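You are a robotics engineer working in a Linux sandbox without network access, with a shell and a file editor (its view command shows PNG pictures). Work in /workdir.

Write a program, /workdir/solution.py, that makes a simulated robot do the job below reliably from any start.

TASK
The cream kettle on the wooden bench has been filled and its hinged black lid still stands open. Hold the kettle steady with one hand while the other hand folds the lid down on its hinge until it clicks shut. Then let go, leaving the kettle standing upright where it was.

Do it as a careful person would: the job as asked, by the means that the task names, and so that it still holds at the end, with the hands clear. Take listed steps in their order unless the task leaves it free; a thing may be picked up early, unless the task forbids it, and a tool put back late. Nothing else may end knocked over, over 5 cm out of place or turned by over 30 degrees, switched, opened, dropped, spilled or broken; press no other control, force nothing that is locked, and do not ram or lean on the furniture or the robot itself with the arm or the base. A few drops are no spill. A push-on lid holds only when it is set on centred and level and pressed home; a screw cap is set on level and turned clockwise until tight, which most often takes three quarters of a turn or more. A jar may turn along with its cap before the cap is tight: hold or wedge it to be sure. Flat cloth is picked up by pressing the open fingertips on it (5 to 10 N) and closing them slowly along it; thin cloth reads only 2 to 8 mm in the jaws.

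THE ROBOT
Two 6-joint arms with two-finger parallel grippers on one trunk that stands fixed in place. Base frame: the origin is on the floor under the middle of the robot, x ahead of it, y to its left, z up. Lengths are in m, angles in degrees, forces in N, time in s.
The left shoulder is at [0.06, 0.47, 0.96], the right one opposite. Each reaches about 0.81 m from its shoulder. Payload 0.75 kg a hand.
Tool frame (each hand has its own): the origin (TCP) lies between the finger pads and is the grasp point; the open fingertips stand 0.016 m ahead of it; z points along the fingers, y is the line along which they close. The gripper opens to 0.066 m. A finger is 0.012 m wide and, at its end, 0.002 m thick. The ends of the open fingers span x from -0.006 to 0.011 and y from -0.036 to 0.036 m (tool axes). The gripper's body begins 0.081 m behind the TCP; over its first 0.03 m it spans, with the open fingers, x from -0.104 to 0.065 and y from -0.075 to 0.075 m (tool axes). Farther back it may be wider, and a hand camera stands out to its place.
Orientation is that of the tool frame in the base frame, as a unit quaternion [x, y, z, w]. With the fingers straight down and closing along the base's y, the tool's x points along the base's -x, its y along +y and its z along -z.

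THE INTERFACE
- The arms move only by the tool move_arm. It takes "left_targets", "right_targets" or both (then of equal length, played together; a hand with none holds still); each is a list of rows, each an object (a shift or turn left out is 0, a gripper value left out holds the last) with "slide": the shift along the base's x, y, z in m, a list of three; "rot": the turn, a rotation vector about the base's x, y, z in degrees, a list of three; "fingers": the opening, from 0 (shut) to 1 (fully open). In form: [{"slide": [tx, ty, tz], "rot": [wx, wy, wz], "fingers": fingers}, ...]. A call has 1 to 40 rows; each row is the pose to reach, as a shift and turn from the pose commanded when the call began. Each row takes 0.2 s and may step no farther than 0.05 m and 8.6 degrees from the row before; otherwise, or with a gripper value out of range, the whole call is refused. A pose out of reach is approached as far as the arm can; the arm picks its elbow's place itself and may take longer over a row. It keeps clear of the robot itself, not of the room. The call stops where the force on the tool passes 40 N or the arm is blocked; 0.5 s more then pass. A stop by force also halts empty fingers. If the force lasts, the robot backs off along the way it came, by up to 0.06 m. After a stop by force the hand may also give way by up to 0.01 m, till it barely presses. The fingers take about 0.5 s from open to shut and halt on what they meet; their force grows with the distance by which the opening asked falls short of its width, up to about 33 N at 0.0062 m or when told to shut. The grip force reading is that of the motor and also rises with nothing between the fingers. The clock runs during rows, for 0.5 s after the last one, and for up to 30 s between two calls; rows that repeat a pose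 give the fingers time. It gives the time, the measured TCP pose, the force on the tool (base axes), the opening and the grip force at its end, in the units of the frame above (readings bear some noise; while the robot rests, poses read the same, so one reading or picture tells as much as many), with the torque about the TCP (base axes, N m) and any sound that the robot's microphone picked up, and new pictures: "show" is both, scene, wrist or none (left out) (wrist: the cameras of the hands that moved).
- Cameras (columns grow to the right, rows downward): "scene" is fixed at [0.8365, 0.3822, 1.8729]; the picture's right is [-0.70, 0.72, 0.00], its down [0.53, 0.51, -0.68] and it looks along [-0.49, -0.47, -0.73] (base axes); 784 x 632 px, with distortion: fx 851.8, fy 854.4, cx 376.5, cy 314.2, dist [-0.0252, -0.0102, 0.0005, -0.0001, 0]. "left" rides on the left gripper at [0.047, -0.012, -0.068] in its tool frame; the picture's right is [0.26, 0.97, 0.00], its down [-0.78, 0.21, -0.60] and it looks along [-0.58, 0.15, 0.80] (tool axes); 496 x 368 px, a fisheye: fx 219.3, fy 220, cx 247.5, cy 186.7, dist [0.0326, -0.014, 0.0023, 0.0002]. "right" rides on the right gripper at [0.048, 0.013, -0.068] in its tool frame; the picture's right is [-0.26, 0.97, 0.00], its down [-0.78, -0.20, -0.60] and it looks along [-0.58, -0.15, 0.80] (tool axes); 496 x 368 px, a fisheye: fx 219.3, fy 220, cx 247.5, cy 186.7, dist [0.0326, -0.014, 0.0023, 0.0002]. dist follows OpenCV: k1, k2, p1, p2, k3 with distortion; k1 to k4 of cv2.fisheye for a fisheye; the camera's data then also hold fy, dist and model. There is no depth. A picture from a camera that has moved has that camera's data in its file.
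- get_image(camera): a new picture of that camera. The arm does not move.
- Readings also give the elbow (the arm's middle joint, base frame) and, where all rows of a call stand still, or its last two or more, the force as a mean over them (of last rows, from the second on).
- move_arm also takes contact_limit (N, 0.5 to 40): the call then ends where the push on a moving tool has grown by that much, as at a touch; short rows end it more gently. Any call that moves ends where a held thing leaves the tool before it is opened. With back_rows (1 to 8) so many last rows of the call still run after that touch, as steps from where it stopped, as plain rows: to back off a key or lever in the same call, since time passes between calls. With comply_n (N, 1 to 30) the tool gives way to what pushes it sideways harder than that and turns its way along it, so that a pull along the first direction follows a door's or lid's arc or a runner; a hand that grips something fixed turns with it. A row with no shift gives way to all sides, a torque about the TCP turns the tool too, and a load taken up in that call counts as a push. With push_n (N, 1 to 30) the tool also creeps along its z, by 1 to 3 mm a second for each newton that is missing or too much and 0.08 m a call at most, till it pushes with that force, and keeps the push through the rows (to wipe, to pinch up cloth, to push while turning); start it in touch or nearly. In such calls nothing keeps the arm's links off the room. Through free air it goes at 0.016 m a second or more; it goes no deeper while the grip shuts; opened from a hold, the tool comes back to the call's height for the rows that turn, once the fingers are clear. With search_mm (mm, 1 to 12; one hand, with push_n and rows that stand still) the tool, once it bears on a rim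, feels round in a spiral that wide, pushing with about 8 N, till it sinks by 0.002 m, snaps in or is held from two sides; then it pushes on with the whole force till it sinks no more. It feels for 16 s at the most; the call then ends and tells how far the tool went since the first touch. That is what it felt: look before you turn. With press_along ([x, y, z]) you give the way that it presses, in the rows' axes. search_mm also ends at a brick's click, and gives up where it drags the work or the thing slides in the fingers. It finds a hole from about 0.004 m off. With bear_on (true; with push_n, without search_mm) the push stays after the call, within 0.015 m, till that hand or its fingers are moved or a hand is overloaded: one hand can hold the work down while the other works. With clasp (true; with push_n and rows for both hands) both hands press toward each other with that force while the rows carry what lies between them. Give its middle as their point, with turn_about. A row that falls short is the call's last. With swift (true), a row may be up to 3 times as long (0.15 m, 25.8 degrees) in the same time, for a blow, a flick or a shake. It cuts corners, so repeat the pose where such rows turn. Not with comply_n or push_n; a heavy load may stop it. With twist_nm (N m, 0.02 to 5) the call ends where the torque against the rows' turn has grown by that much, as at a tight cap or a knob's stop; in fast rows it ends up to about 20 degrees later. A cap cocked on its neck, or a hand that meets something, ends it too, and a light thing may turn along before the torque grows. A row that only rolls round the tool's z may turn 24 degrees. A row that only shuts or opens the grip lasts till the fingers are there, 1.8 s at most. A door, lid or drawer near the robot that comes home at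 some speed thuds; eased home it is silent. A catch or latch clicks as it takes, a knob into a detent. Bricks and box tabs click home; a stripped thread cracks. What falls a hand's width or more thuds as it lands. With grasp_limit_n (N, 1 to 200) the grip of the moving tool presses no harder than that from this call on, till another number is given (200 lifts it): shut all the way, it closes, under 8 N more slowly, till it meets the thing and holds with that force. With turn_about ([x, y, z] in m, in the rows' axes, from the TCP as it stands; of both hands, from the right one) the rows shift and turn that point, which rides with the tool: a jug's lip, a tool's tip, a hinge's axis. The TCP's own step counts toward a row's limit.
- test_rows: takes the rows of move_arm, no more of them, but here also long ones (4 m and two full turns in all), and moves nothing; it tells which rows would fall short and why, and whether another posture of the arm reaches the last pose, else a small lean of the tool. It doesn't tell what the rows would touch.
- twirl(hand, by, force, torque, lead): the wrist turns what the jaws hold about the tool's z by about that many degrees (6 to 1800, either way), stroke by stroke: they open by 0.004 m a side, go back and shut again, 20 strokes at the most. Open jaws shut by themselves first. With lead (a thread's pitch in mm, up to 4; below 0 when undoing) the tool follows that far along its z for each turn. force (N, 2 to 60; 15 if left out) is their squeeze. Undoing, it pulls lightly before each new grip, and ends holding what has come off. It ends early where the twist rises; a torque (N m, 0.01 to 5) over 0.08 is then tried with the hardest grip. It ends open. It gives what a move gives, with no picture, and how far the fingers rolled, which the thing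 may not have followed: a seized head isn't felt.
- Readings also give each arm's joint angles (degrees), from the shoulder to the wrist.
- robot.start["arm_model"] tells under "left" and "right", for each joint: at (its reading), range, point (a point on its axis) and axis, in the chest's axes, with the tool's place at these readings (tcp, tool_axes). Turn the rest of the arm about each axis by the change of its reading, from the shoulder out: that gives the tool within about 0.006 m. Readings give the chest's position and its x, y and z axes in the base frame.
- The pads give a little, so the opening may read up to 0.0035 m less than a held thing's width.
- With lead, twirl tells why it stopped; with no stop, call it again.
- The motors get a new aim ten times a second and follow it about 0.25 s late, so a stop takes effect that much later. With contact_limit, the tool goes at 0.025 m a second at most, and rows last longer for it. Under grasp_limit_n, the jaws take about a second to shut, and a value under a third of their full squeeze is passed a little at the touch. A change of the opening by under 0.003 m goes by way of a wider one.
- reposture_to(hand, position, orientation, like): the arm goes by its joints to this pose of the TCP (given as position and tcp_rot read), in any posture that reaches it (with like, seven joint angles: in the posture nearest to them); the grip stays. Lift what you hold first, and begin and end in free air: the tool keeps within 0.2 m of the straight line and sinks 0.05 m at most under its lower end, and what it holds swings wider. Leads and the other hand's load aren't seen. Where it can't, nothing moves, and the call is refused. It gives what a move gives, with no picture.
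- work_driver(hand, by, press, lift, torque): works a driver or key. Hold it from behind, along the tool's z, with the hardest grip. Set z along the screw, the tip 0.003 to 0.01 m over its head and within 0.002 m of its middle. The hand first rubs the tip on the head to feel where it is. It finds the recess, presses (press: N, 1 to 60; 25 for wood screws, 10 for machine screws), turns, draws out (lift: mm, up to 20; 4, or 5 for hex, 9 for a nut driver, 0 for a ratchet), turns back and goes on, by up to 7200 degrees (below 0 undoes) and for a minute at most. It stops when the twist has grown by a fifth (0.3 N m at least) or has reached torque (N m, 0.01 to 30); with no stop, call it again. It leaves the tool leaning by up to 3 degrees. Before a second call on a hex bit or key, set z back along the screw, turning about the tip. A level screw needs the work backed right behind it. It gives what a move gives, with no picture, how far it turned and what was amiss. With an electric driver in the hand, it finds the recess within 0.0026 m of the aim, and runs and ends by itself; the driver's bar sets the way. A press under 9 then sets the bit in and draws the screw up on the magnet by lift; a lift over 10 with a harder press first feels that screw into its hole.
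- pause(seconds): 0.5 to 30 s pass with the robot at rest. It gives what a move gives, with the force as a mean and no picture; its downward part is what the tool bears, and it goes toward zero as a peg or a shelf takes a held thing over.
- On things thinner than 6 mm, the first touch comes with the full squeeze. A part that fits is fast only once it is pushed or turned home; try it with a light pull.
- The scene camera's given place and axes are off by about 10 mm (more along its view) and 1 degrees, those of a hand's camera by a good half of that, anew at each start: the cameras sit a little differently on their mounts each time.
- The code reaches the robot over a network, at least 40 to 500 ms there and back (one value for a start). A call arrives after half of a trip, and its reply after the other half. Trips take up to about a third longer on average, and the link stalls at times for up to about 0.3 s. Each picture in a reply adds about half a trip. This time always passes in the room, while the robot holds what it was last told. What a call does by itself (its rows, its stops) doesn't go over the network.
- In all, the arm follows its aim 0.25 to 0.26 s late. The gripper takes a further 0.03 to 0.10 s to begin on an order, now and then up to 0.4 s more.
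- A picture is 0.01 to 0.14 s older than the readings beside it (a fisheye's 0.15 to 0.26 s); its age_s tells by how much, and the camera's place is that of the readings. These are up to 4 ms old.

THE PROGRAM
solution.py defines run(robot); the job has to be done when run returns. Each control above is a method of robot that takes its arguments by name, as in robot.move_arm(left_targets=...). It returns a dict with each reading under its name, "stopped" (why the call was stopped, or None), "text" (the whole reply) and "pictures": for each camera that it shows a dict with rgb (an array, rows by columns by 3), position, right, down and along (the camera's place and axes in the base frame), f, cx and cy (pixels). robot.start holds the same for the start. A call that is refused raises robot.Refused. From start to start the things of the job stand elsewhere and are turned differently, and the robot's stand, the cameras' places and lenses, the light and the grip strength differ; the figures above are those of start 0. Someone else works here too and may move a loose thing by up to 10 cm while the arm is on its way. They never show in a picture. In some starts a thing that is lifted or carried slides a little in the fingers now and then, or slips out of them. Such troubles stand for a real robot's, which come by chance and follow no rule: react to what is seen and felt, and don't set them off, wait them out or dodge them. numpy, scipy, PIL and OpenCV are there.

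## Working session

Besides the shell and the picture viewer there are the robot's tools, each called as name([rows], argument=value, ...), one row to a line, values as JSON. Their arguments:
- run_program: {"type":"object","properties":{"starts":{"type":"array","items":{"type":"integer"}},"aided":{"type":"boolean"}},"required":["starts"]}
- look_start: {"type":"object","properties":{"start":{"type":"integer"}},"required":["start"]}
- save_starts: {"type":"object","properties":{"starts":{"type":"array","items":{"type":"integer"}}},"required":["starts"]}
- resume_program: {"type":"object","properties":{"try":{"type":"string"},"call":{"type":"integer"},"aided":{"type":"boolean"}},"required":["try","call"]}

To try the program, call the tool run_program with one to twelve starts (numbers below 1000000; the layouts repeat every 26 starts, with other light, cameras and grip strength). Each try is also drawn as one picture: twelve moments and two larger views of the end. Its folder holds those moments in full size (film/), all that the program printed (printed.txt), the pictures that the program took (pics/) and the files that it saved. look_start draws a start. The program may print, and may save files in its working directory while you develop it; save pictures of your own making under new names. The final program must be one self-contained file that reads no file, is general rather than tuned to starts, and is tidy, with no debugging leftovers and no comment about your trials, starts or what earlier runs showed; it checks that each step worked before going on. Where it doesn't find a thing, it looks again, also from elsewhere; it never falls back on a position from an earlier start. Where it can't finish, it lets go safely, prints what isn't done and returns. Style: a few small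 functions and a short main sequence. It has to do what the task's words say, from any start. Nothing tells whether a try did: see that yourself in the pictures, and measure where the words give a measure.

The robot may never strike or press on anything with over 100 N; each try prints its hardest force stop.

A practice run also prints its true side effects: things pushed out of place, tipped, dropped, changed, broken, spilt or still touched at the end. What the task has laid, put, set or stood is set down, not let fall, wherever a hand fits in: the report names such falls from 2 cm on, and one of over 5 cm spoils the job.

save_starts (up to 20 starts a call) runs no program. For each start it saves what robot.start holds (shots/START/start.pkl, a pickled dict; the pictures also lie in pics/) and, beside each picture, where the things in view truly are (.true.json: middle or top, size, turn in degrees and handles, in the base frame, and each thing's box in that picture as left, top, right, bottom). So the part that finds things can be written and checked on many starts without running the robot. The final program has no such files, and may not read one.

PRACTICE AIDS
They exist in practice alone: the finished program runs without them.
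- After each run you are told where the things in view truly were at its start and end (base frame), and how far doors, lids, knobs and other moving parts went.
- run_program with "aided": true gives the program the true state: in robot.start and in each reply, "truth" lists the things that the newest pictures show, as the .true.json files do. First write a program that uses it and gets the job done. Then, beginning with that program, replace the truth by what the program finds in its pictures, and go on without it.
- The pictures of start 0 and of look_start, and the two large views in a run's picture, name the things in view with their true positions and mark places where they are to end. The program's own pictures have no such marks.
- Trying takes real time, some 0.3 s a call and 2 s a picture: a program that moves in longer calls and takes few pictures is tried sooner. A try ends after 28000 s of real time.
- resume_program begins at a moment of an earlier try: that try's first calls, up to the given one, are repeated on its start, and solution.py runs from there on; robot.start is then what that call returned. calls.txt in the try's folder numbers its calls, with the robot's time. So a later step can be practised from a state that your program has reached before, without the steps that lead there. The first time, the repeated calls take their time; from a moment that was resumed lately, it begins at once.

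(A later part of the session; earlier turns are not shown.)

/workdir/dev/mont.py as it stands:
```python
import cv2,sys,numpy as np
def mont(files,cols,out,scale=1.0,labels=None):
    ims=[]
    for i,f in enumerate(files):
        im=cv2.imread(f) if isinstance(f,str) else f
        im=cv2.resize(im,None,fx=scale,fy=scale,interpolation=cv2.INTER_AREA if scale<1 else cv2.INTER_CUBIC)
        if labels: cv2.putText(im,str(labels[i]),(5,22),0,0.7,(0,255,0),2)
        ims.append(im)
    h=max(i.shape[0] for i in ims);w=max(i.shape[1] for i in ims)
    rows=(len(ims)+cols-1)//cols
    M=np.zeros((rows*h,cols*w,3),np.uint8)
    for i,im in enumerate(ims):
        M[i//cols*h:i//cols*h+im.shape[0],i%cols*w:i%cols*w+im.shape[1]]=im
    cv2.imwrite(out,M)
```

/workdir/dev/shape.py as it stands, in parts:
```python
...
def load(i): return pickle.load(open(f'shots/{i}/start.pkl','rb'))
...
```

```bash
cd /workdir && cat src/c_plan.py src/d_arms.py src/e_task.py dev/footer.py dev/lib.py dev/show.py
```

```text
# ---------------------------------------------------------------- planning

@dataclass
class Plan:
    """Which hand holds, and the tools' poses in the kettle's frame."""
    holder: str
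    gap: float
    reach: np.ndarray       # the holding hand: looking, close before the handle, gripping
    fold_gap: float
    fold: np.ndarray        # the folding hand: looking, close before the lid, along the lid's arc, drawn out
    cost: float


def lack(have, wanted, least):
    """A cost that is 0 from the wanted value on and 1 at the least acceptable one."""
    return np.maximum((wanted - np.asarray(have)) / (wanted - least), 0) ** 4


def pointing(heading, pitch):
    """The tool pointing along a heading and pitched down, with its camera below and its jaws side by side."""
    return about(Z, heading) @ about(Y, np.pi / 2 + pitch)


def posture_cost(hand, poses):
    joints, span = arm_joints(hand, poses)
    roll, pitch, twist = np.degrees(np.moveaxis(np.abs(joints[..., 3:]), -1, 0))
    return (lack(-span, -0.54, -0.597) + lack(pitch, 35, 10) + lack(-pitch, -105, -123)
            + lack(-roll, -120, -168) + lack(-twist, -120, -168))


def room(hand, poses, gap, kettle, lid, with_handle=True):
    """Each ball's distance from the kettle."""
    centres, radii = arm_balls(hand, poses, gap)
    return to_kettle(carry(np.linalg.inv(kettle), centres), lid, with_handle) - radii


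def between(first, second):
    """The least distance between two sets of balls."""
    (a, ra), (b, rb) = first, second
    squares = (a ** 2).sum(-1)[..., None] - 2 * a @ b.T + (b ** 2).sum(-1)
    return (np.sqrt(np.maximum(squares, 0)) - ra[:, None] - rb).min((-1, -2))


def grips(hand, kettle):
    """Ways to take the handle's upright bar: (cost, gap, poses), the best first."""
    options = []
    for aside in np.radians(np.arange(-100, 101, 10)):
        gap = FULL_GAP if abs(aside) < 0.9 else 0.056
        for pitch in np.radians([5, 15, 25, 35, 45]):
            tool = pointing(np.pi + aside, pitch)
            grip = pose(tool, GRIP_POINT + 0.004 * tool[:, 2])
            reach = shifted(grip, np.outer([-0.15, -0.06, 0], tool[:, 2]))
            poses = kettle @ reach
            centres, radii = arm_balls(hand, poses[-1], gap)
            clear = room(hand, poses[-1], gap, kettle, LID_OPEN, with_handle=False)
            cost = (posture_cost(hand, poses).max() + lack(clear.min(), 0.03, 0.005) + 0.03 * aside ** 2
                    + lack(room(hand, poses[-1], gap, kettle, None)[FINGERS:].min(), 0.03, 0.008)
                    + lack((centres[:, 2] - radii).min() - BENCH, 0.1, 0.02) + 0.2 * (pitch - 0.4) ** 2)
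            options.append((cost, gap, reach))
    return sorted(options, key=lambda option: option[0])[:30]


def astride(direction, angle):
    """The tool, pointing in a direction, with the lid's side edge between its fingers."""
    along, normal = lid_axes(angle)
    side = -np.sign(direction[1])
    upward = unit(normal - (normal @ direction) * direction)
    tool = np.stack([np.cross(side * upward, direction), side * upward, direction], axis=1)
    upper_tip = 0.016 * direction + 0.016 * upward
    return pose(tool, HINGE + 0.072 * along + (side * 0.027 - upper_tip[1]) * Y)


def fold_gap(direction, angle):
    """The opening that leaves the lid a little play between the fingers."""
    slant = abs(direction @ lid_axes(angle)[1])
    return (0.022 + 0.03 * slant) / np.sqrt(1 - slant ** 2)


def lid_fold(direction):
    """Poses (looking, close before the lid, then along the lid's arc, then drawn out) and the gap for the arc."""
    gap = max(fold_gap(direction, LID_OPEN), fold_gap(direction, 0.3))
    lows = np.radians(np.arange(12, 40, 2))
    finger = FINGER_BALLS + [0, gap / 2, 0, 0]
    balls = np.vstack([finger, finger * [1, -1, 1, 1]])[[0, 1, 2, 5, 6, 7]]
    free = (to_body(carry(np.array([astride(direction, low) for low in lows]), balls[:, :3])) - balls[:, 3]).min(-1)
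    low = lows[np.argmax(np.minimum(free, 0.0))]
    arc = np.array([astride(direction, angle) for angle in np.linspace(LID_OPEN, low, 8)])
    level = unit(direction * [1, 1, 0])
    look = pose(pointing(np.arctan2(level[1], level[0]), 0.6), [0.03, 0, 0.29] - 0.2 * level)
    return np.array([look, shifted(arc[0], -0.07 * direction), *arc, shifted(arc[-1], -0.06 * direction)]), gap, low


def folds(hand, kettle):
    """Ways to fold the lid down: (cost, gap, poses), the best first."""
    options = []
    for heading in np.radians(np.add.outer([-90, 90], np.arange(-42, 43, 6)).ravel()):
        for pitch in np.radians([-5, 5, 15, 25]):
            direction = pointing(heading, pitch)[:, 2]
            if posture_cost(hand, kettle @ astride(direction, LID_OPEN)) > 10:
                continue
            way, gap, low = lid_fold(direction)
            poses = kettle @ way
            cost = (posture_cost(hand, poses).max() + lack(-gap, -0.02, -0.055)
                    + lack(room(hand, poses[2:], gap, kettle, None)[:, FINGERS:].min(), 0.03, 0.004)
                    + lack(room(hand, poses[1:3], FULL_GAP, kettle, LID_OPEN)[:, FINGERS:].min(), 0.025, 0.002))
            options.append((cost, gap, way))
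    return sorted(options, key=lambda option: option[0])[:30]


def press(hand, kettle, drawn_out, holding):
    """Poses for the shut fingers to press on the shut lid beside its knob: on the way, above it, touching it."""
    direction = drawn_out[:3, 2]
    headings, pitches, rolls = np.radians(grid(np.arange(-45, 46, 15), [15, 25, 35, 45, 55], [-40, 0, 40])).T
    tools = pointing(np.arctan2(direction[1], direction[0]) + headings, pitches) @ about(Z, rolls)
    spot = HINGE + [-0.07, -0.028 * np.sign(direction[1]), 0.012]
    touching = pose(tools, spot - tools @ FINGERTIP)
    above = shifted(touching, 0.03 * Z)
    poses = kettle @ np.array([above, touching])
    cost = (posture_cost(hand, poses).max(0) + lack(room(hand, poses[1], 0, kettle, 0.0)[:, FINGERS:].min(-1), 0.03, 0.002)
            + lack(between(arm_balls(hand, poses, 0), holding).min(0), 0.05, 0.01) + 0.6 * (pitches - 0.8) ** 2
            + 0.1 * (rotation_between(drawn_out, touching) ** 2).sum(-1))
    best = cost.argmin()
    return np.array([pose(tools[best], drawn_out[:3, 3] + 0.03 * Z), above[best], touching[best]])


def make_plan(kettle):
    """The cheapest pair of a grip for one hand and a fold for the other that keep clear of each other."""
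    best = None
    for holder, folder in OTHER.items():
        holds = grips(holder, kettle)
        for fold_cost, fold_gap, fold in folds(folder, kettle):
            folding = arm_balls(folder, kettle @ fold, FULL_GAP)
            for grip_cost, gap, reach in holds:
                if best and fold_cost + grip_cost >= best.cost:
                    break
                apart = between(folding, arm_balls(holder, kettle @ reach[-1], HANDLE_RADIUS * 2)).min()
                cost = fold_cost + grip_cost + lack(apart, 0.06, 0.012)
                if not best or cost < best.cost:
                    best = Plan(holder, gap, reach, fold_gap, fold, cost)
    return best


# ---------------------------------------------------------------- moving

def rotation_between(start, end):
    return Rotation.from_matrix(end[..., :3, :3] @ np.swapaxes(start[..., :3, :3], -1, -2)).as_rotvec()


def in_steps(poses, step):
    """The line through the poses, cut into steps of at most `step` metres and 7 degrees."""
    out = []
    for start, end in zip(poses[:-1], poses[1:]):
        shift, swing = end[:3, 3] - start[:3, 3], rotation_between(start, end)
        count = int(max(np.linalg.norm(shift) / step, np.linalg.norm(swing) / np.radians(7))) + 1
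        out += [pose(turn(swing * share) @ start[:3, :3], start[:3, 3] + shift * share)
                for share in np.arange(1, count + 1) / count]
    return out


def by_joints(hand, start, end):
    """Poses along the straight line in joint space, slow at both ends."""
    first, last = arm_joints(hand, start)[0], arm_joints(hand, end)[0]
    count = int(max(np.abs(last - first).max() / 0.08, np.linalg.norm(end[:3, 3] - start[:3, 3]) / 0.025)) + 2
    share = (1 - np.cos(np.linspace(0, np.pi, count + 1)[1:, None])) / 2
    return arm_places(hand, first + share * (last - first))[2]


class Arms:
    """The robot with its latest readings and the sounds that it has heard."""

    def __init__(self, robot):
        self.robot, self.reading, self.clicked = robot, robot.start, False

    def pose(self, hand):
        return tool_pose(self.reading, hand)

    def view(self, camera):
        return view_of(self.reading, camera, self.robot.get_image(camera=camera)["pictures"][camera])

    def move(self, paths, step=0.04, gaps=None, **options):
        """Take each hand through its poses. Gives the reason for a stop, else None."""
        origins = {hand: self.pose(hand) for hand in paths}
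        steps = {hand: in_steps([origins[hand], *path], step) for hand, path in paths.items()}
        total = max(map(len, steps.values()))
        for first in range(0, total, 40):
            targets = {}
            for hand, poses in steps.items():
                part = [poses[min(i, len(poses) - 1)] for i in range(first, min(first + 40, total))]
                fingers = {"fingers": gaps[hand] / FULL_GAP} if gaps and hand in gaps else {}
                targets[hand + "_targets"] = [
                    {"slide": (p[:3, 3] - origins[hand][:3, 3]).tolist(),
                     "rot": np.degrees(rotation_between(origins[hand], p)).tolist(), **fingers} for p in part]
                origins[hand] = part[-1]
            self.reading = self.robot.move_arm(**targets, **options)
            self.clicked |= "click" in str(self.reading.get("heard"))
            if self.reading["stopped"]:
                return self.reading["stopped"]
        return None


# ---------------------------------------------------------------- the job

def aimed(sighting, poses):
    """Poses in the kettle's frame as the hand that made the sighting has to read them."""
    poses = sighting.kettle @ poses
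    return pose(turn(-sighting.twist) @ poses[..., :3, :3], poses[..., :3, 3])


def run(robot):
    arms = Arms(robot)
    seen = search_bench(view_of(robot.start, "scene", robot.start["pictures"]["scene"]), LID_OPEN)
    plan = make_plan(seen.kettle)
    h, f = plan.holder, OTHER[plan.holder]
    home = {s: arms.pose(s) for s in OTHER}
    arms.move({h: by_joints(h, home[h], seen.kettle @ plan.reach[0]), f: by_joints(f, home[f], seen.kettle @ plan.fold[0])},
              gaps={h: plan.gap})
    seen = search_bench(arms.view("scene"), LID_OPEN)
    sh = search_near(arms.view(h), seen.kettle, LID_OPEN, 0.045)
    arms.move({h: [aimed(sh, plan.reach[1])]}, 0.02)
    sh = search_near(arms.view(h), sh.kettle, LID_OPEN, 0.02)
    arms.move({h: [aimed(sh, plan.reach[2])]}, 0.012)
    sh = search_near(arms.view(h), sh.kettle, LID_OPEN, 0.02)
    arms.move({h: [arms.pose(h)]}, gaps={h: 0})
    sf = search_near(arms.view(f), seen.kettle, LID_OPEN, 0.045)
    arms.move({f: [aimed(sf, plan.fold[1])]}, 0.02)
    sf = search_near(arms.view(f), sf.kettle, LID_OPEN, 0.02)
    arms.move({f: [aimed(sf, plan.fold[2])]}, 0.012)
    search_near(arms.view(f), sf.kettle, LID_OPEN, 0.02)
    arms.move({f: [arms.pose(f)]}, gaps={f: plan.fold_gap}, show="both")
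    arms.move({f: aimed(sf, plan.fold[3:6])}, 0.008, show="both")
    arms.move({f: aimed(sf, plan.fold[6:9])}, 0.008, show="both")
    arms.move({f: aimed(sf, plan.fold[9:10])}, 0.008, show="both")
    arms.move({f: aimed(sf, plan.fold[10:])}, 0.008, show="both")
    way = press(f, seen.kettle, plan.fold[-1], arm_balls(h, seen.kettle @ plan.reach[-1], 0.022))
    arms.move({f: aimed(sf, way[:2])}, 0.015, gaps={f: 0})
    arms.move({f: [shifted(aimed(sf, way[2]), -0.008 * Z)]}, 0.006, show="both")
    arms.move({f: aimed(sf, np.array([way[1], plan.fold[0]]))}, 0.02, show="both")
    arms.move({h: [arms.pose(h)]}, gaps={h: plan.gap})
    arms.move({h: [aimed(sh, plan.reach[0])]}, 0.02, show="both")


# ======== development logger
import pickle as _pk, sys as _sys
_G={'truth':None,'views':[]}
def _tk():
    if not _G['truth']: return None
    k=_G['truth'];yaw=np.radians(k['yaw'])
    return standing(k['centre'][0]-.0315*np.cos(yaw),k['centre'][1]-.0315*np.sin(yaw),yaw)
def _note(r):
    out=''
    for t in r.get('truth') or []:
        if t['name']=='kettle': _G['truth']=t;out+=f" K{t['centre'][:2]} {t['yaw']} tilt{t['tilt']}"
        if t['name']=='kettle lid': out+=f" lid {t['now']}"
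    return out
_move=Arms.move
def _lmove(self,paths,*a,**k):
    out=_move(self,paths,*a,**k);r=self.reading
    s=f"t={r['clock']:5.1f} L{_sys._getframe(1).f_lineno}:{_sys._getframe(1).f_code.co_name}"
    for h,p in paths.items():
        s+=f" {h[0]} e={np.round((self.pose(h)-p[-1])[:3,3]*1000).astype(int)} r={np.degrees(np.linalg.norm(rotation_between(p[-1],self.pose(h)))):.1f} F={np.round(r[h+'_wrist_force']).astype(int)} g={r[h+'_finger_gap']}"
    print(s+(f" STOP {r['stopped']}" if r['stopped'] else '')+(f" HEARD {r['heard']}" if r.get('heard') else '')+_note(r))
    return out
Arms.move=_lmove
_view_of=view_of
def view_of(reading,camera,picture):
    v=_view_of(reading,camera,picture);v.camera=camera;v.n=len(_G['views'])
    _G['views'].append(dict(reading={k:x for k,x in reading.items() if k not in('pictures','text','truth')},camera=camera,picture=picture,calls=[]))
    return v
def _wrap(fn):
    def w(view,*a,**k):
        s=fn(view,*a,**k);K=_tk()
        _G['views'][view.n]['calls'].append((fn.__name__,[x.__dict__ if isinstance(x,Sighting) else x for x in a],k,s.__dict__,K))
        ref=f"err={np.round((s.kettle-K)[:3,3]*1000).astype(int)} dyaw={(np.degrees(yaw_of(s.kettle)-yaw_of(K))+180)%360-180:.1f}" if K is not None else f"at={np.round(s.kettle[:3,3],3)} yaw={np.degrees(yaw_of(s.kettle)):.1f}"
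        print(f"      v{view.n} {view.camera} {fn.__name__} {ref} tw={np.degrees(s.twist).round(1)} sc={s.score:.2f} n={s.count}")
        return s
    return w
search_bench=_wrap(search_bench);search_near=_wrap(search_near)
class _Proxy:
    def __init__(s,r): s._r=r
    def __getattr__(s,k): return getattr(s._r,k)
    def get_image(s,**k):
        r=s._r.get_image(**k);n=_note(r)
        if n!=_G.get('last'): print('      truth',n)
        _G['last']=n
        return r
_run=run
def run(robot):
    print('start',_note(robot.start))
    try: _run(_Proxy(robot))
    finally: _pk.dump(_G['views'],open('views.pkl','wb'))
import sys,time,json,pickle,os; sys.path.insert(0,'/workdir/dev')
from shape import truth,load
from mont import mont
exec(''.join(open('/workdir/src/'+f).read() for f in('a_geom.py','b_see.py','c_plan.py','d_arms.py')))
def draw(view,s,lid,scale=1.0,txt=''):
    st=np.r_[s.kettle[:3,3],yaw_of(s.kettle),s.twist];K=as_read(view,st);e=view.edges_of(K,lid)
    im=cv2.resize(view.picture['rgb'][...,::-1],None,fx=scale,fy=scale,interpolation=cv2.INTER_CUBIC)
    if len(e.parts):
      m=edge_match(view,K,e)
      for p,q in zip(view.project(carry(K,e.points)),m): cv2.circle(im,tuple(np.round((p+.5)*scale-.5).astype(int)),1,(0,255,0) if q>.5 else (0,0,255),-1)
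    cv2.putText(im,txt,(5,im.shape[0]-8),0,.6,(0,255,255),2)
    return im
def pic(path):
    p=json.load(open(path+'.json'));p={k:np.array(v) if isinstance(v,list) else v for k,v in p.items()}
    p['rgb']=cv2.imread(path+'.png')[...,::-1].copy();return p
MOUNT={'left':pose(np.array([[.2571,.9664,0],[-.781,.2062,-.5894],[-.58,.1535,.80]]).T,[.047,-.012,-.068])}
# show.py run [view numbers]: the fits drawn on the program's pictures
from lib import *
V=pickle.load(open(f'runs/{sys.argv[1]}/views.pkl','rb'))
L=[int(a) for a in sys.argv[2:]] or [i for i,v in enumerate(V) if v['camera']!='scene']
ims=[]
for i in L:
    v=V[i];view=view_of(v['reading'],v['camera'],v['picture']);sc=1.2 if v['camera']!='scene' else .75
    if not v['calls']: ims.append(cv2.resize(v['picture']['rgb'][...,::-1],None,fx=sc,fy=sc));continue
    name,a,k,s,K=max(v['calls'],key=lambda c:c[3]['score']);lid=[x for x in a if isinstance(x,float)][0]
    ims.append(draw(view,Sighting(**s),lid,sc,f"v{i} {v['camera']} {s['score']:.2f}"))
mont(ims,3,'dev/m1.png')
```

```bash
cd /workdir && ls runs && cat runs/006_start9/printed.txt && cat runs/006_start0/printed.txt && cat dev/tplan.py dev/tscene.py && python3 - <<'E'
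import pickle
s=pickle.load(open('shots/0/start.pkl','rb'))
print(s.keys())
print(s['arm_model']['left'])
print({k:v for k,v in s['pictures']['left'].items() if k!='rgb'})
E
```

```text
003_start0
004_start0
006_start0
006_start9
start  K[0.388, -0.018] 59.0 tilt0 lid 81.8
      v0 scene search_bench err=[-1 11 -4] dyaw=0.0 tw=[-0.6  0.6  0. ] sc=0.84 n=219
t= 11.1 L644:run l e=[-2  1 -4] r=1.4 F=[-14   5   0] g=0.066 r e=[ 1  0 -2] r=1.0 F=[ 0 -7  0] g=0.066 K[0.388, -0.018] 59.0 tilt0 lid 81.8
      truth  K[0.388, -0.018] 59.0 tilt0 lid 81.8
      v1 scene search_bench err=[-1 11 -3] dyaw=0.0 tw=[-0.6  0.6  0. ] sc=0.84 n=219
      v2 left search_near err=[ 5 11 -7] dyaw=0.8 tw=[-1.7 -2.9 -3.1] sc=0.70 n=198
t= 16.9 L648:run l e=[ 2  1 -3] r=0.3 F=[ 9 -2  2] g=0.066 K[0.388, -0.018] 59.0 tilt0 lid 81.8
      v3 left search_near err=[ 6 12 -5] dyaw=1.5 tw=[-2.2 -3.3 -2.8] sc=0.74 n=141
t= 19.5 L650:run l e=[-1  0  6] r=1.0 F=[-3  4  3] g=0.066 K[0.388, -0.018] 59.0 tilt0 lid 81.8
      v4 left search_near err=[ 5 11 -5] dyaw=2.0 tw=[-1.9 -2.7 -2.1] sc=0.67 n=94
t= 21.8 L652:run l e=[ 1  0 -1] r=0.2 F=[-5  3  3] g=0.0228 K[0.387, -0.017] 60.0 tilt0 lid 81.9
      truth  K[0.387, -0.017] 60.0 tilt0 lid 81.9
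      v5 right search_near err=[-7 12  8] dyaw=-0.7 tw=[-2.3  4.5 -1.1] sc=0.81 n=164
t= 25.0 L654:run r e=[-6 -2 -5] r=0.5 F=[ -4 -21  -8] g=0.066 K[0.387, -0.017] 60.0 tilt0 lid 81.8
      truth  K[0.387, -0.017] 60.0 tilt0 lid 81.8
      v6 right search_near err=[-8 15 13] dyaw=-0.4 tw=[-2.   4.9 -1.3] sc=0.87 n=139
t= 28.0 L656:run r e=[3 0 2] r=0.6 F=[ -6 -23  -9] g=0.066 K[0.387, -0.017] 60.0 tilt0 lid 81.8
      v7 right search_near err=[-8 15 14] dyaw=-0.1 tw=[-1.4  3.3 -1. ] sc=0.68 n=103
t= 29.9 L658:run r e=[ 2  0 -1] r=0.2 F=[ -6 -19  -5] g=0.0418 K[0.387, -0.016] 60.0 tilt1 lid 82.0
t= 31.9 L659:run r e=[  2   7 -15] r=1.7 F=[ 5 22  3] g=0.041 K[0.387, -0.017] 60.0 tilt0 lid 46.4
t= 34.0 L660:run r e=[ 1 -1  2] r=0.8 F=[ 4 20  4] g=0.041 K[0.387, -0.017] 60.0 tilt0 lid 23.7
t= 35.0 L661:run r e=[-1 -2  1] r=0.5 F=[ 4 20  2] g=0.041 K[0.387, -0.017] 60.0 tilt0 lid 14.4
t= 37.3 L662:run r e=[ 0  1 -1] r=0.5 F=[ 1  7 -4] g=0.041 HEARD click K[0.387, -0.017] 60.0 tilt0 lid -0.0
t= 40.1 L664:run r e=[-3 -5 21] r=2.6 F=[0 5 7] g=0.0 K[0.387, -0.017] 60.0 tilt0 lid -0.0
t= 42.7 L665:run r e=[1 2 4] r=0.3 F=[-2  4 13] g=0.0 K[0.387, -0.017] 60.0 tilt0 lid -0.0
t= 45.3 L666:run r e=[  2   4 -19] r=2.0 F=[ 2  2 -6] g=0.0 K[0.387, -0.017] 60.0 tilt0 lid -0.0
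t= 46.8 L667:run l e=[0 0 0] r=0.4 F=[-9  5  0] g=0.0658 K[0.387, -0.017] 60.0 tilt0 lid -0.0
t= 49.0 L668:run l e=[  1  -3 -18] r=2.4 F=[ 0 -1 -7] g=0.0658 K[0.387, -0.017] 60.0 tilt0 lid -0.0
start  K[0.466, -0.013] -176.0 tilt0 lid 81.8
      v0 scene search_bench err=[-28  -7 -16] dyaw=0.9 tw=[-0.2  0.5  0. ] sc=0.85 n=201
t=  9.6 L644:run r e=[ 0 -1  0] r=0.6 F=[1 1 5] g=0.066 l e=[-1  2 -5] r=1.1 F=[-13   7  -6] g=0.066 K[0.466, -0.013] -176.0 tilt0 lid 81.8
      truth  K[0.466, -0.013] -176.0 tilt0 lid 81.8
      v1 scene search_bench err=[-28  -8 -16] dyaw=0.8 tw=[-0.2  0.5  0. ] sc=0.86 n=201
      v2 right search_near err=[-10   5   7] dyaw=1.1 tw=[ 1.5  1.1 -1.2] sc=0.72 n=188
t= 16.3 L648:run r e=[-3 -1 -5] r=0.4 F=[ -4 -15  -2] g=0.066 K[0.466, -0.013] -176.0 tilt0 lid 81.8
      v3 right search_near err=[-9  3  2] dyaw=1.4 tw=[ 1.5  2.4 -1.2] sc=0.64 n=188
t= 19.1 L650:run r e=[ 0 -1 -1] r=0.6 F=[ -6 -14   0] g=0.066 K[0.466, -0.013] -176.0 tilt0 lid 81.8
      v4 right search_near err=[-9  2  5] dyaw=1.7 tw=[ 1.6  1.6 -1. ] sc=0.67 n=123
t= 21.6 L652:run r e=[-1  3  1] r=0.6 F=[ -6 -12   0] g=0.0221 K[0.465, -0.016] -174.0 tilt0 lid 81.8
      truth  K[0.465, -0.016] -174.0 tilt0 lid 81.8
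      v5 left search_near err=[-3  6  7] dyaw=-1.4 tw=[ 4.8 -1.5  0.1] sc=0.72 n=223
t= 25.2 L654:run l e=[ 1 -1  4] r=1.0 F=[ 4 -2  5] g=0.066 K[0.465, -0.016] -174.0 tilt0 lid 81.8
      v6 left search_near err=[12 13 23] dyaw=-1.5 tw=[ 1.2 -1.3 -0.4] sc=0.45 n=121
t= 28.1 L656:run l e=[-2  1 -7] r=0.9 F=[-15  11  -4] g=0.066 K[0.465, -0.016] -174.0 tilt0 lid 81.8
      v7 left search_near err=[11  9 18] dyaw=-1.7 tw=[ 3.8 -0.1  0.9] sc=0.53 n=104
t= 30.4 L658:run l e=[ 0 -1  0] r=0.2 F=[-14  10  -3] g=0.0242 K[0.465, -0.016] -174.0 tilt0 lid 81.8
t= 32.5 L659:run l e=[ 0 -1 -1] r=0.4 F=[-17   9  -3] g=0.0242 K[0.465, -0.016] -174.0 tilt0 lid 54.1
t= 34.6 L660:run l e=[-1  0  0] r=0.4 F=[-13   6  -1] g=0.0242 K[0.465, -0.016] -174.0 tilt0 lid 31.3
t= 36.0 L661:run l e=[ 0  0 -2] r=0.5 F=[-17   8  -1] g=0.0242 K[0.465, -0.016] -174.0 tilt0 lid 22.0
t= 38.5 L662:run l e=[  6  -4 -10] r=1.7 F=[19 -8 -1] g=0.0242 HEARD click K[0.465, -0.016] -174.0 tilt0 lid -0.0
t= 41.7 L664:run l e=[-4  6 12] r=2.3 F=[-23  15 -14] g=0.0 K[0.466, -0.016] -174.0 tilt0 lid -0.0
t= 44.2 L665:run l e=[ 3 -3 -6] r=0.5 F=[ 21 -12  11] g=0.0 K[0.466, -0.016] -174.0 tilt0 lid -0.0
t= 47.5 L666:run l e=[ 4 -2 -3] r=2.0 F=[16 -6  6] g=0.0 K[0.466, -0.016] -174.0 tilt0 lid -0.0
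t= 49.2 L667:run r e=[ 2 -1  0] r=0.3 F=[-3 -3  2] g=0.066 K[0.466, -0.016] -174.0 tilt0 lid -0.0
t= 51.5 L668:run r e=[ 4  6 -9] r=1.0 F=[ 3 15  1] g=0.066 K[0.466, -0.016] -174.0 tilt0 lid -0.0
from lib import *
def desc(K):
    t=time.time();p=make_plan(K)
    if p is None: return 'NONE'
    f=OTHER[p.holder]
    z=p.reach[-1][:3,2];zf=(K@p.fold[2])[:3,2]
    jh,sh=arm_joints(p.holder,K@p.reach);jf,sf=arm_joints(f,K@p.fold)
    ap=between(arm_balls(f,K@p.fold,.066),arm_balls(p.holder,K@p.reach[-1],.022)).min()
    return (f"{p.holder:5s} c={p.cost:.2f} aside={np.degrees(np.arctan2(-z[1],-z[0])):4.0f} pit={np.degrees(np.arcsin(-z[2])):.0f} span={sh.max():.3f} q5={np.degrees(jh[:,4]).min():.0f} q4={np.degrees(abs(jh[:,3])).max():.0f} clr={room(p.holder,K@p.reach[-1],p.gap,K,LID_OPEN,False).min():.3f} | "
      f"head={np.degrees(np.arctan2(zf[1],zf[0])):4.0f} pit={np.degrees(np.arcsin(-zf[2])):.0f} xz={p.fold[2][2,0]:.1f} hook={p.fold[2][:3,2]@lid_axes(LID_OPEN)[1]:5.2f} gap={p.fold_gap:.3f} low={np.degrees(np.arcsin((p.fold[-2][2,3]-HINGE[2])/.072)):.0f} span={sf.max():.3f} q5={np.degrees(jf[:,4]).min():.0f} q4={np.degrees(abs(jf[:,3])).max():.0f} q6={np.degrees(abs(jf[:,5])).max():.0f} clr={room(f,K@p.fold[2:],p.fold_gap,K,None)[:,FINGERS:].min():.3f} apart={ap:.3f} t={time.time()-t:.1f}")
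if __name__=='__main__':
  for i in range(26):
    o,yaw=truth(i);print(f'{i:2d} {np.degrees(yaw):5.0f}',desc(standing(o[0],o[1],yaw)))
from lib import *
from multiprocessing import Pool
cv2.setNumThreads(1)
def one(i):
    st=load(i);t=time.time();v=view_of(st,'scene',st['pictures']['scene']);s=search_bench(v,LID_OPEN);o,yaw=truth(i)
    e=(s.kettle[:3,3]-o)*1000;dy=(np.degrees(yaw_of(s.kettle)-yaw)+180)%360-180
    return i,e,dy,s.score,s.count,time.time()-t
if __name__=='__main__':
    L=sorted(int(d) for d in os.listdir('shots')) if len(sys.argv)<2 else eval(sys.argv[1])
    R=Pool(2).map(one,L)
    for r in R:
        if len(R)<=40 and len(sys.argv)>1 or np.abs(r[1]).max()>30 or abs(r[2])>3 or r[3]<.55: print(r[0],np.round(r[1]),round(r[2],1),round(r[3],2),r[4],round(r[5],1))
    E=np.array([np.r_[r[1],r[2],r[3],r[5]] for r in R]);print(len(R),'mean',E.mean(0).round(2),'std',E.std(0).round(2),'minscore',E[:,4].min())
dict_keys(['stopped', 'text', 'clock', 'left_position', 'left_tcp_rot', 'left_wrist_force', 'left_moment', 'left_finger_gap', 'left_grasp_force', 'left_joint angles', 'left_elbow', 'right_position', 'right_tcp_rot', 'right_wrist_force', 'right_moment', 'right_finger_gap', 'right_grasp_force', 'right_joint angles', 'right_elbow', 'chest position', 'chest axes', 'pictures', 'arm_model'])
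{'at': [0.07, -19.19, 0.0, 90.86, -0.08, 108.92, 0.13], 'range': [[-175.0, 175.0], [-104.0, 70.0], [0.0, 0.0], [2.0, 178.0], [-175.0, 175.0], [-105.0, 126.0], [-175.0, 175.0]], 'point': [[0.06, 0.47, -0.0481], [0.06, 0.47, 0.0], [0.06, 0.47, 0.0], [0.0176, 0.4701, 0.3029], [0.2075, 0.4698, 0.3658], [0.3024, 0.4697, 0.3973], [0.3013, 0.4698, 0.2925]], 'axis': [[0.0, 0.0, -1.0], [0.0013, 1.0, 0.0], [0.0, 0.0, 0.0], [0.0013, 1.0, 0.0], [-0.9492, 0.0012, -0.3146], [0.0009, 1.0, 0.0012], [0.0102, -0.0013, 0.9999]], 'slides': [False, False, False, False, False, False, False], 'tcp': [0.3004, 0.4699, 0.1975], 'tool_axes': [[-1.0, -0.0023, 0.0094], [-0.0023, 1.0, 0.0013], [-0.0094, 0.0013, -1.0]]}
{'position': array([0.2541, 0.4575, 1.2253]), 'right': array([-0.2571,  0.9664,  0.0024]), 'down': array([0.781 , 0.2062, 0.5894]), 'along': array([ 0.5691,  0.1535, -0.8079]), 'f': 219.3, 'cx': 247.5, 'cy': 186.7, 'fy': 220.0, 'dist': array([ 0.0326, -0.014 ,  0.0023,  0.0002]), 'model': 'fisheye', 'age_s': 0.192}
```

View /workdir/runs/006_start9/film.png

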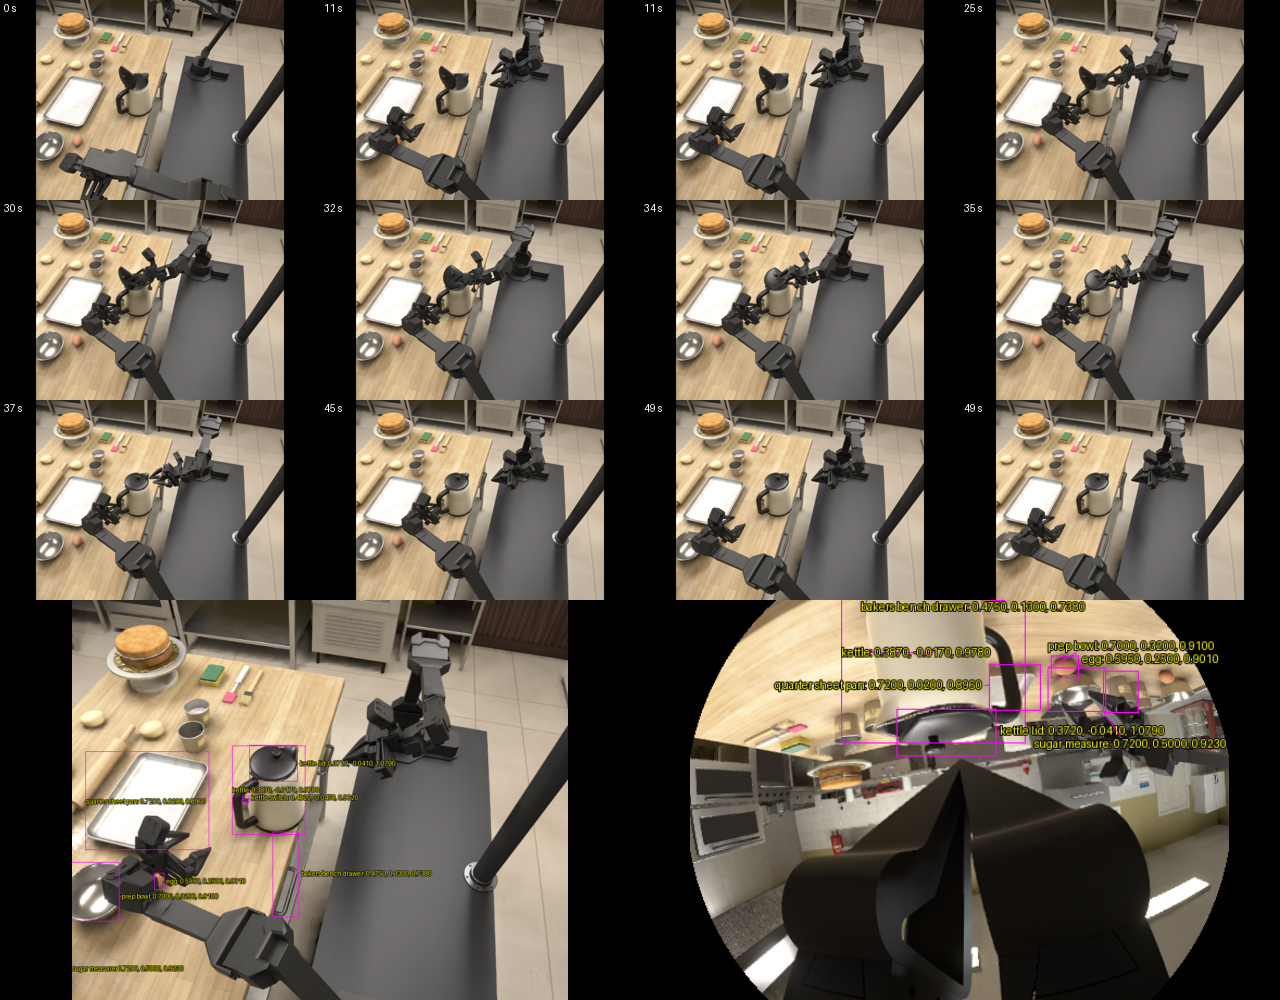

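```bash
cd /workdir && cat dev/shape.py | head -40; python3 - <<'E'
import json
t=json.load(open('shots/3/pics/000_scene.true.json'))
print(type(t))
for x in (t if isinstance(t,list) else t.get('things',t)): print(x)
E
ls shots/3 shots/3/pics
```

```text
# fit the kettle's shape to many scene pictures
import json,pickle,numpy as np,cv2,sys
from scipy.spatial.transform import Rotation as Rot
from scipy.ndimage import map_coordinates
sys.path.insert(0,'dev')
from mont import mont
def project(cam,P):
    R=np.array([cam['right'],cam['down'],cam['along']]); q=(P-cam['position'])@R.T
    d=cam['dist']
    if cam['model']=='fisheye':
        r=np.hypot(q[...,0],q[...,1])+1e-9; t=np.arctan2(r,q[...,2]);t2=t*t
        s=t*(1+t2*(d[0]+t2*(d[1]+t2*(d[2]+t2*d[3]))))/r; x=q[...,0]*s;y=q[...,1]*s
    else:
        a=q[...,0]/q[...,2];b=q[...,1]/q[...,2];r2=a*a+b*b;k=1+r2*(d[0]+r2*(d[1]+r2*d[4]))
        x=a*k+2*d[2]*a*b+d[3]*(r2+2*a*a);y=b*k+d[2]*(r2+2*b*b)+2*d[3]*a*b
    return np.stack([cam['f']*x+cam['cx'],cam['fy']*y+cam['cy']],-1)
def truth(i):
    t=json.load(open(f'shots/{i}/pics/000_scene.true.json'))['things']
    k=t[0]; yaw=np.radians(k['yaw']); c=np.array(k['centre']); c[2]=0.88
    return c-0.0315*np.array([np.cos(yaw),np.sin(yaw),0]),yaw
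def load(i): return pickle.load(open(f'shots/{i}/start.pkl','rb'))
if __name__=='__main__':
  # rectified views onto the kettle's mid plane
  ims=[];L=[11,12,25,35]
  for i in L:
    cam=load(i)['pictures']['scene'];o,yaw=truth(i);R=Rot.from_rotvec([0,0,yaw]).as_matrix()
    X,Z=np.meshgrid(np.arange(-.13,.19,.0004),np.arange(.36,-.06,-.0004))
    P=np.stack([X,0*X,Z],-1)@R.T+o
    uv=project(cam,P).astype(np.float32)
    im=cv2.remap(cam['rgb'][...,::-1],uv[...,0],uv[...,1],cv2.INTER_CUBIC)
    im=(255*(im/255.)**0.6).astype(np.uint8)
    for x in np.arange(-.12,.19,.02):
        u=int((x+.13)/.0004);cv2.line(im,(u,0),(u,1100),(255,120,0),1);cv2.putText(im,f'{x*1000:.0f}',(u,40),0,.4,(0,0,255))
    for z in np.arange(-.04,.36,.02):
        v=int((.36-z)/.0004);cv2.line(im,(0,v),(900,v),(255,120,0),1);cv2.putText(im,f'{z*1000:.0f}',(0,v),0,.4,(0,0,255))
    ims.append(im)
  mont(ims[:2],2,'dev/m1.png',1,L)
<class 'dict'>
{'name': 'kettle', 'centre': [0.461, 0.023, 0.978], 'size': [0.219, 0.156, 0.196], 'yaw': 20.0, 'tilt': 0, 'foot_top_z': [0.88, 1.076], 'handles': [[0.549, 0.055, 0.993]], 'box': [318, 403, 446, 606]}
{'name': 'kettle lid', 'centre': [0.482, 0.031, 1.136], 'handles': [[0.502, 0.038, 1.156]], 'moves': 'turns', 'axis': [-0.35, 0.94, 0.0], 'pivot': [0.49, 0.033, 1.079], 'now': 81.8, 'shut_open': [0.0, 82.0], 'box': [311, 412, 408, 501]}
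shots/3:
pics
start.pkl

shots/3/pics:
000_left.json
000_left.png
000_left.true.json
000_right.json
000_right.png
000_right.true.json
000_scene.json
000_scene.png
000_scene.true.json
```

```bash
cd /workdir && OMP_NUM_THREADS=1 python3 dev/tplan.py; OMP_NUM_THREADS=1 python3 dev/tscene.py "list(range(40,60))"
```

```text
 0  -176 right c=0.01 aside=  -0 pit=25 span=0.475 q5=62 q4=73 clr=0.040 | head= -86 pit=5 xz=-1.0 hook=-0.01 gap=0.025 low=20 span=0.514 q5=52 q4=93 q6=95 clr=0.043 apart=0.069 t=0.5
 1   -89 right c=0.10 aside=  -0 pit=25 span=0.534 q5=64 q4=69 clr=0.040 | head= -29 pit=25 xz=-0.8 hook= 0.39 gap=0.037 low=18 span=0.566 q5=27 q4=52 q6=133 clr=0.039 apart=0.071 t=0.4
 2    78 left  c=0.47 aside=  -0 pit=25 span=0.455 q5=67 q4=73 clr=0.040 | head=  24 pit=25 xz=-0.8 hook= 0.47 gap=0.041 low=20 span=0.536 q5=49 q4=66 q6=156 clr=0.035 apart=0.072 t=0.4
 3    20 left  c=0.38 aside=  70 pit=25 span=0.556 q5=62 q4=68 clr=0.015 | head=  74 pit=25 xz=-0.8 hook= 0.47 gap=0.041 low=20 span=0.555 q5=37 q4=61 q6=146 clr=0.035 apart=0.079 t=0.4
 4   146 left  c=0.02 aside=  10 pit=25 span=0.335 q5=30 q4=102 clr=0.034 | head=  74 pit=15 xz=-0.9 hook= 0.26 gap=0.031 low=20 span=0.530 q5=29 q4=81 q6=61 clr=0.040 apart=0.065 t=0.4
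 5  -110 right c=0.07 aside=  -0 pit=25 span=0.375 q5=32 q4=96 clr=0.040 | head= -32 pit=25 xz=-0.9 hook= 0.13 gap=0.035 low=18 span=0.515 q5=29 q4=60 q6=140 clr=0.047 apart=0.068 t=0.4
 6   140 left  c=0.02 aside=  10 pit=25 span=0.445 q5=32 q4=86 clr=0.034 | head=  68 pit=15 xz=-0.9 hook= 0.26 gap=0.031 low=20 span=0.427 q5=32 q4=90 q6=74 clr=0.040 apart=0.065 t=0.3
 7  -114 right c=0.07 aside=  10 pit=25 span=0.507 q5=34 q4=76 clr=0.034 | head= -54 pit=25 xz=-0.8 hook= 0.39 gap=0.037 low=18 span=0.477 q5=27 q4=61 q6=50 clr=0.039 apart=0.074 t=0.3
 8   -90 right c=0.14 aside=  -0 pit=25 span=0.507 q5=54 q4=73 clr=0.040 | head= -30 pit=25 xz=-0.8 hook= 0.39 gap=0.037 low=18 span=0.493 q5=24 q4=59 q6=141 clr=0.039 apart=0.071 t=0.4
 9    59 left  c=0.85 aside=  10 pit=25 span=0.534 q5=75 q4=68 clr=0.034 | head=   5 pit=25 xz=-0.8 hook= 0.47 gap=0.041 low=20 span=0.560 q5=71 q4=66 q6=164 clr=0.035 apart=0.068 t=0.4
10  -168 right c=0.01 aside=  -0 pit=25 span=0.305 q5=55 q4=84 clr=0.040 | head= -84 pit=-5 xz=-1.0 hook= 0.12 gap=0.026 low=24 span=0.521 q5=35 q4=123 q6=121 clr=0.037 apart=0.069 t=0.4
11   125 left  c=0.09 aside= -20 pit=25 span=0.359 q5=39 q4=92 clr=0.028 | head=  35 pit=25 xz=-0.9 hook=-0.06 gap=0.037 low=18 span=0.528 q5=26 q4=54 q6=132 clr=0.045 apart=0.072 t=0.4
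12   -98 right c=0.07 aside=  -0 pit=25 span=0.395 q5=53 q4=81 clr=0.040 | head= -38 pit=25 xz=-0.8 hook= 0.39 gap=0.037 low=18 span=0.559 q5=27 q4=53 q6=135 clr=0.039 apart=0.071 t=0.3
13    69 left  c=0.43 aside=  10 pit=25 span=0.539 q5=71 q4=68 clr=0.034 | head=  15 pit=25 xz=-0.8 hook= 0.47 gap=0.041 low=20 span=0.553 q5=50 q4=65 q6=155 clr=0.035 apart=0.068 t=0.3
14   160 left  c=0.01 aside=  -0 pit=25 span=0.327 q5=38 q4=96 clr=0.040 | head=  76 pit=-5 xz=-1.0 hook= 0.12 gap=0.026 low=24 span=0.513 q5=33 q4=126 q6=124 clr=0.037 apart=0.069 t=0.4
15   -85 right c=0.41 aside=  -0 pit=25 span=0.391 q5=57 q4=79 clr=0.040 | head= -31 pit=25 xz=-0.8 hook= 0.47 gap=0.041 low=20 span=0.515 q5=43 q4=67 q6=155 clr=0.035 apart=0.072 t=0.3
16    85 left  c=0.26 aside=  -0 pit=25 span=0.462 q5=59 q4=75 clr=0.040 | head=  31 pit=25 xz=-0.8 hook= 0.47 gap=0.041 low=20 span=0.504 q5=32 q4=64 q6=148 clr=0.035 apart=0.072 t=0.4
17  -124 right c=0.08 aside=  20 pit=25 span=0.323 q5=40 q4=94 clr=0.028 | head= -40 pit=25 xz=-0.9 hook= 0.03 gap=0.036 low=18 span=0.527 q5=25 q4=53 q6=131 clr=0.046 apart=0.073 t=0.4
18   153 left  c=0.01 aside=  10 pit=25 span=0.429 q5=40 q4=85 clr=0.034 | head=  69 pit=-5 xz=-1.0 hook= 0.12 gap=0.026 low=24 span=0.478 q5=38 q4=125 q6=124 clr=0.037 apart=0.065 t=0.3
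19   166 left  c=0.01 aside=  -0 pit=25 span=0.517 q5=61 q4=71 clr=0.040 | head=  76 pit=5 xz=-1.0 hook=-0.01 gap=0.025 low=20 span=0.416 q5=48 q4=103 q6=103 clr=0.043 apart=0.069 t=0.4
20   175 left  c=0.01 aside=  -0 pit=25 span=0.490 q5=62 q4=73 clr=0.040 | head=  85 pit=5 xz=-1.0 hook=-0.01 gap=0.025 low=20 span=0.504 q5=53 q4=94 q6=96 clr=0.043 apart=0.069 t=0.4
21    58 left  c=0.74 aside=  30 pit=25 span=0.544 q5=57 q4=69 clr=0.022 | head=   4 pit=25 xz=-0.8 hook= 0.47 gap=0.041 low=20 span=0.544 q5=62 q4=67 q6=162 clr=0.035 apart=0.058 t=0.4
22   -75 right c=0.20 aside= -20 pit=25 span=0.547 q5=57 q4=69 clr=0.028 | head= -21 pit=25 xz=-0.8 hook= 0.47 gap=0.041 low=20 span=0.563 q5=36 q4=59 q6=144 clr=0.035 apart=0.064 t=0.3
23   161 left  c=0.01 aside=  -0 pit=25 span=0.423 q5=46 q4=83 clr=0.040 | head=  77 pit=5 xz=-1.0 hook= 0.09 gap=0.025 low=20 span=0.458 q5=40 q4=104 q6=100 clr=0.043 apart=0.069 t=0.4
24     6 right c=0.73 aside= -80 pit=15 span=0.579 q5=83 q4=76 clr=0.011 | head= -72 pit=25 xz=-0.9 hook= 0.13 gap=0.035 low=18 span=0.566 q5=26 q4=47 q6=125 clr=0.047 apart=0.092 t=0.4
25   138 left  c=0.03 aside=  20 pit=25 span=0.364 q5=36 q4=94 clr=0.028 | head=  72 pit=25 xz=-0.9 hook= 0.31 gap=0.033 low=18 span=0.516 q5=35 q4=59 q6=55 clr=0.042 apart=0.061 t=0.4
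40 [-25.  -1.  -1.] -0.5 0.79 191 2.3
41 [-12.  12.  -6.] -0.9 0.79 209 2.4
42 [-28.  15.  -1.] 0.4 0.82 224 2.4
43 [ 9.  8. -8.] -1.6 0.74 181 2.4
44 [ 4.  6. -4.] 0.0 0.83 184 2.5
45 [ -7.  11. -11.] 0.7 0.74 187 2.3
46 [-10.  10.   8.] 0.2 0.78 219 2.3
47 [-7. -1. -3.] 0.9 0.86 186 2.3
48 [11. 15.  2.] -1.4 0.88 181 2.2
49 [-12.  -1.   8.] -0.5 0.8 183 2.5
50 [-7. 12.  3.] 0.1 0.9 237 2.7
51 [-35.  13.  -1.] -0.4 0.81 184 2.6
52 [-15. -17.  -2.] 0.0 0.75 197 2.5
53 [ 5. -5. 14.] 1.0 0.88 182 2.4
54 [-14.   3.   7.] 0.4 0.84 227 2.6
55 [-13.  13.  -8.] 2.1 0.89 213 2.5
56 [-17.  16.  -7.] -0.4 0.89 195 2.4
57 [ 12.  -4. -10.] -0.5 0.83 185 3.9
58 [-20.  16.  -8.] 0.4 0.76 184 4.3
59 [  6. -17.  -3.] -0.8 0.86 179 5.0
20 mean [-8.8   5.24 -1.63 -0.04  0.82  2.74] std [12.92 10.03  6.66  0.85  0.05  0.73] minscore 0.7405333409212413
```

```bash
cd /workdir && python3 - <<'E'
import json,glob,collections
import numpy as np
D=collections.defaultdict(list)
for i in range(60):
    for c in('scene','left','right'):
        for x in json.load(open(f'shots/{i}/pics/000_{c}.true.json'))['things']:
            D[x['name']].append(x)
for k,v in D.items():
    c=np.array([x['centre'] for x in v]);print(k,len(v),c.min(0),c.max(0),v[0].get('size'),v[0].get('foot_top_z'))
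E
grep -v "^t=" runs/006_start0/*.txt | head -60; ls runs/006_start0
```

```text
kettle 180 [ 0.362 -0.152  0.978] [0.536 0.109 0.978] [0.219, 0.156, 0.196] [0.88, 1.076]
kettle lid 180 [ 0.364 -0.157  1.136] [0.539 0.115 1.136] None None
egg 99 [0.595 0.25  0.901] [0.645 0.64  0.901] [0.056, 0.043, 0.042] [0.88, 0.922]
pastry brush 84 [ 0.62  -0.565  0.885] [ 0.62  -0.465  0.885] [0.21, 0.034, 0.011] [0.88, 0.891]
kettle switch 18 [ 0.464 -0.197  0.902] [0.504 0.208 0.902] None None
runs/006_start0/calls.txt:1 9.6 s move_arm
runs/006_start0/calls.txt:2 9.8 s get_image
runs/006_start0/calls.txt:3 13.6 s get_image
runs/006_start0/calls.txt:4 16.3 s move_arm
runs/006_start0/calls.txt:5 16.4 s get_image
runs/006_start0/calls.txt:6 19.1 s move_arm
runs/006_start0/calls.txt:7 19.2 s get_image
runs/006_start0/calls.txt:8 21.6 s move_arm
runs/006_start0/calls.txt:9 21.8 s get_image
runs/006_start0/calls.txt:10 25.2 s move_arm
runs/006_start0/calls.txt:11 25.4 s get_image
runs/006_start0/calls.txt:12 28.1 s move_arm
runs/006_start0/calls.txt:13 28.2 s get_image
runs/006_start0/calls.txt:14 30.4 s move_arm
runs/006_start0/calls.txt:15 32.5 s move_arm
runs/006_start0/calls.txt:16 34.6 s move_arm
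runs/006_start0/calls.txt:17 36.0 s move_arm
runs/006_start0/calls.txt:18 38.5 s move_arm
runs/006_start0/calls.txt:19 41.7 s move_arm
runs/006_start0/calls.txt:20 44.2 s move_arm
runs/006_start0/calls.txt:21 47.5 s move_arm
runs/006_start0/calls.txt:22 49.2 s move_arm
runs/006_start0/calls.txt:23 51.5 s move_arm
runs/006_start0/printed.txt:start  K[0.466, -0.013] -176.0 tilt0 lid 81.8
runs/006_start0/printed.txt:      v0 scene search_bench err=[-28  -7 -16] dyaw=0.9 tw=[-0.2  0.5  0. ] sc=0.85 n=201
runs/006_start0/printed.txt:      truth  K[0.466, -0.013] -176.0 tilt0 lid 81.8
runs/006_start0/printed.txt:      v1 scene search_bench err=[-28  -8 -16] dyaw=0.8 tw=[-0.2  0.5  0. ] sc=0.86 n=201
runs/006_start0/printed.txt:      v2 right search_near err=[-10   5   7] dyaw=1.1 tw=[ 1.5  1.1 -1.2] sc=0.72 n=188
runs/006_start0/printed.txt:      v3 right search_near err=[-9  3  2] dyaw=1.4 tw=[ 1.5  2.4 -1.2] sc=0.64 n=188
runs/006_start0/printed.txt:      v4 right search_near err=[-9  2  5] dyaw=1.7 tw=[ 1.6  1.6 -1. ] sc=0.67 n=123
runs/006_start0/printed.txt:      truth  K[0.465, -0.016] -174.0 tilt0 lid 81.8
runs/006_start0/printed.txt:      v5 left search_near err=[-3  6  7] dyaw=-1.4 tw=[ 4.8 -1.5  0.1] sc=0.72 n=223
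runs/006_start0/printed.txt:      v6 left search_near err=[12 13 23] dyaw=-1.5 tw=[ 1.2 -1.3 -0.4] sc=0.45 n=121
runs/006_start0/printed.txt:      v7 left search_near err=[11  9 18] dyaw=-1.7 tw=[ 3.8 -0.1  0.9] sc=0.53 n=104
calls.txt
film
film.png
pics
printed.txt
solution.py
views.pkl
```

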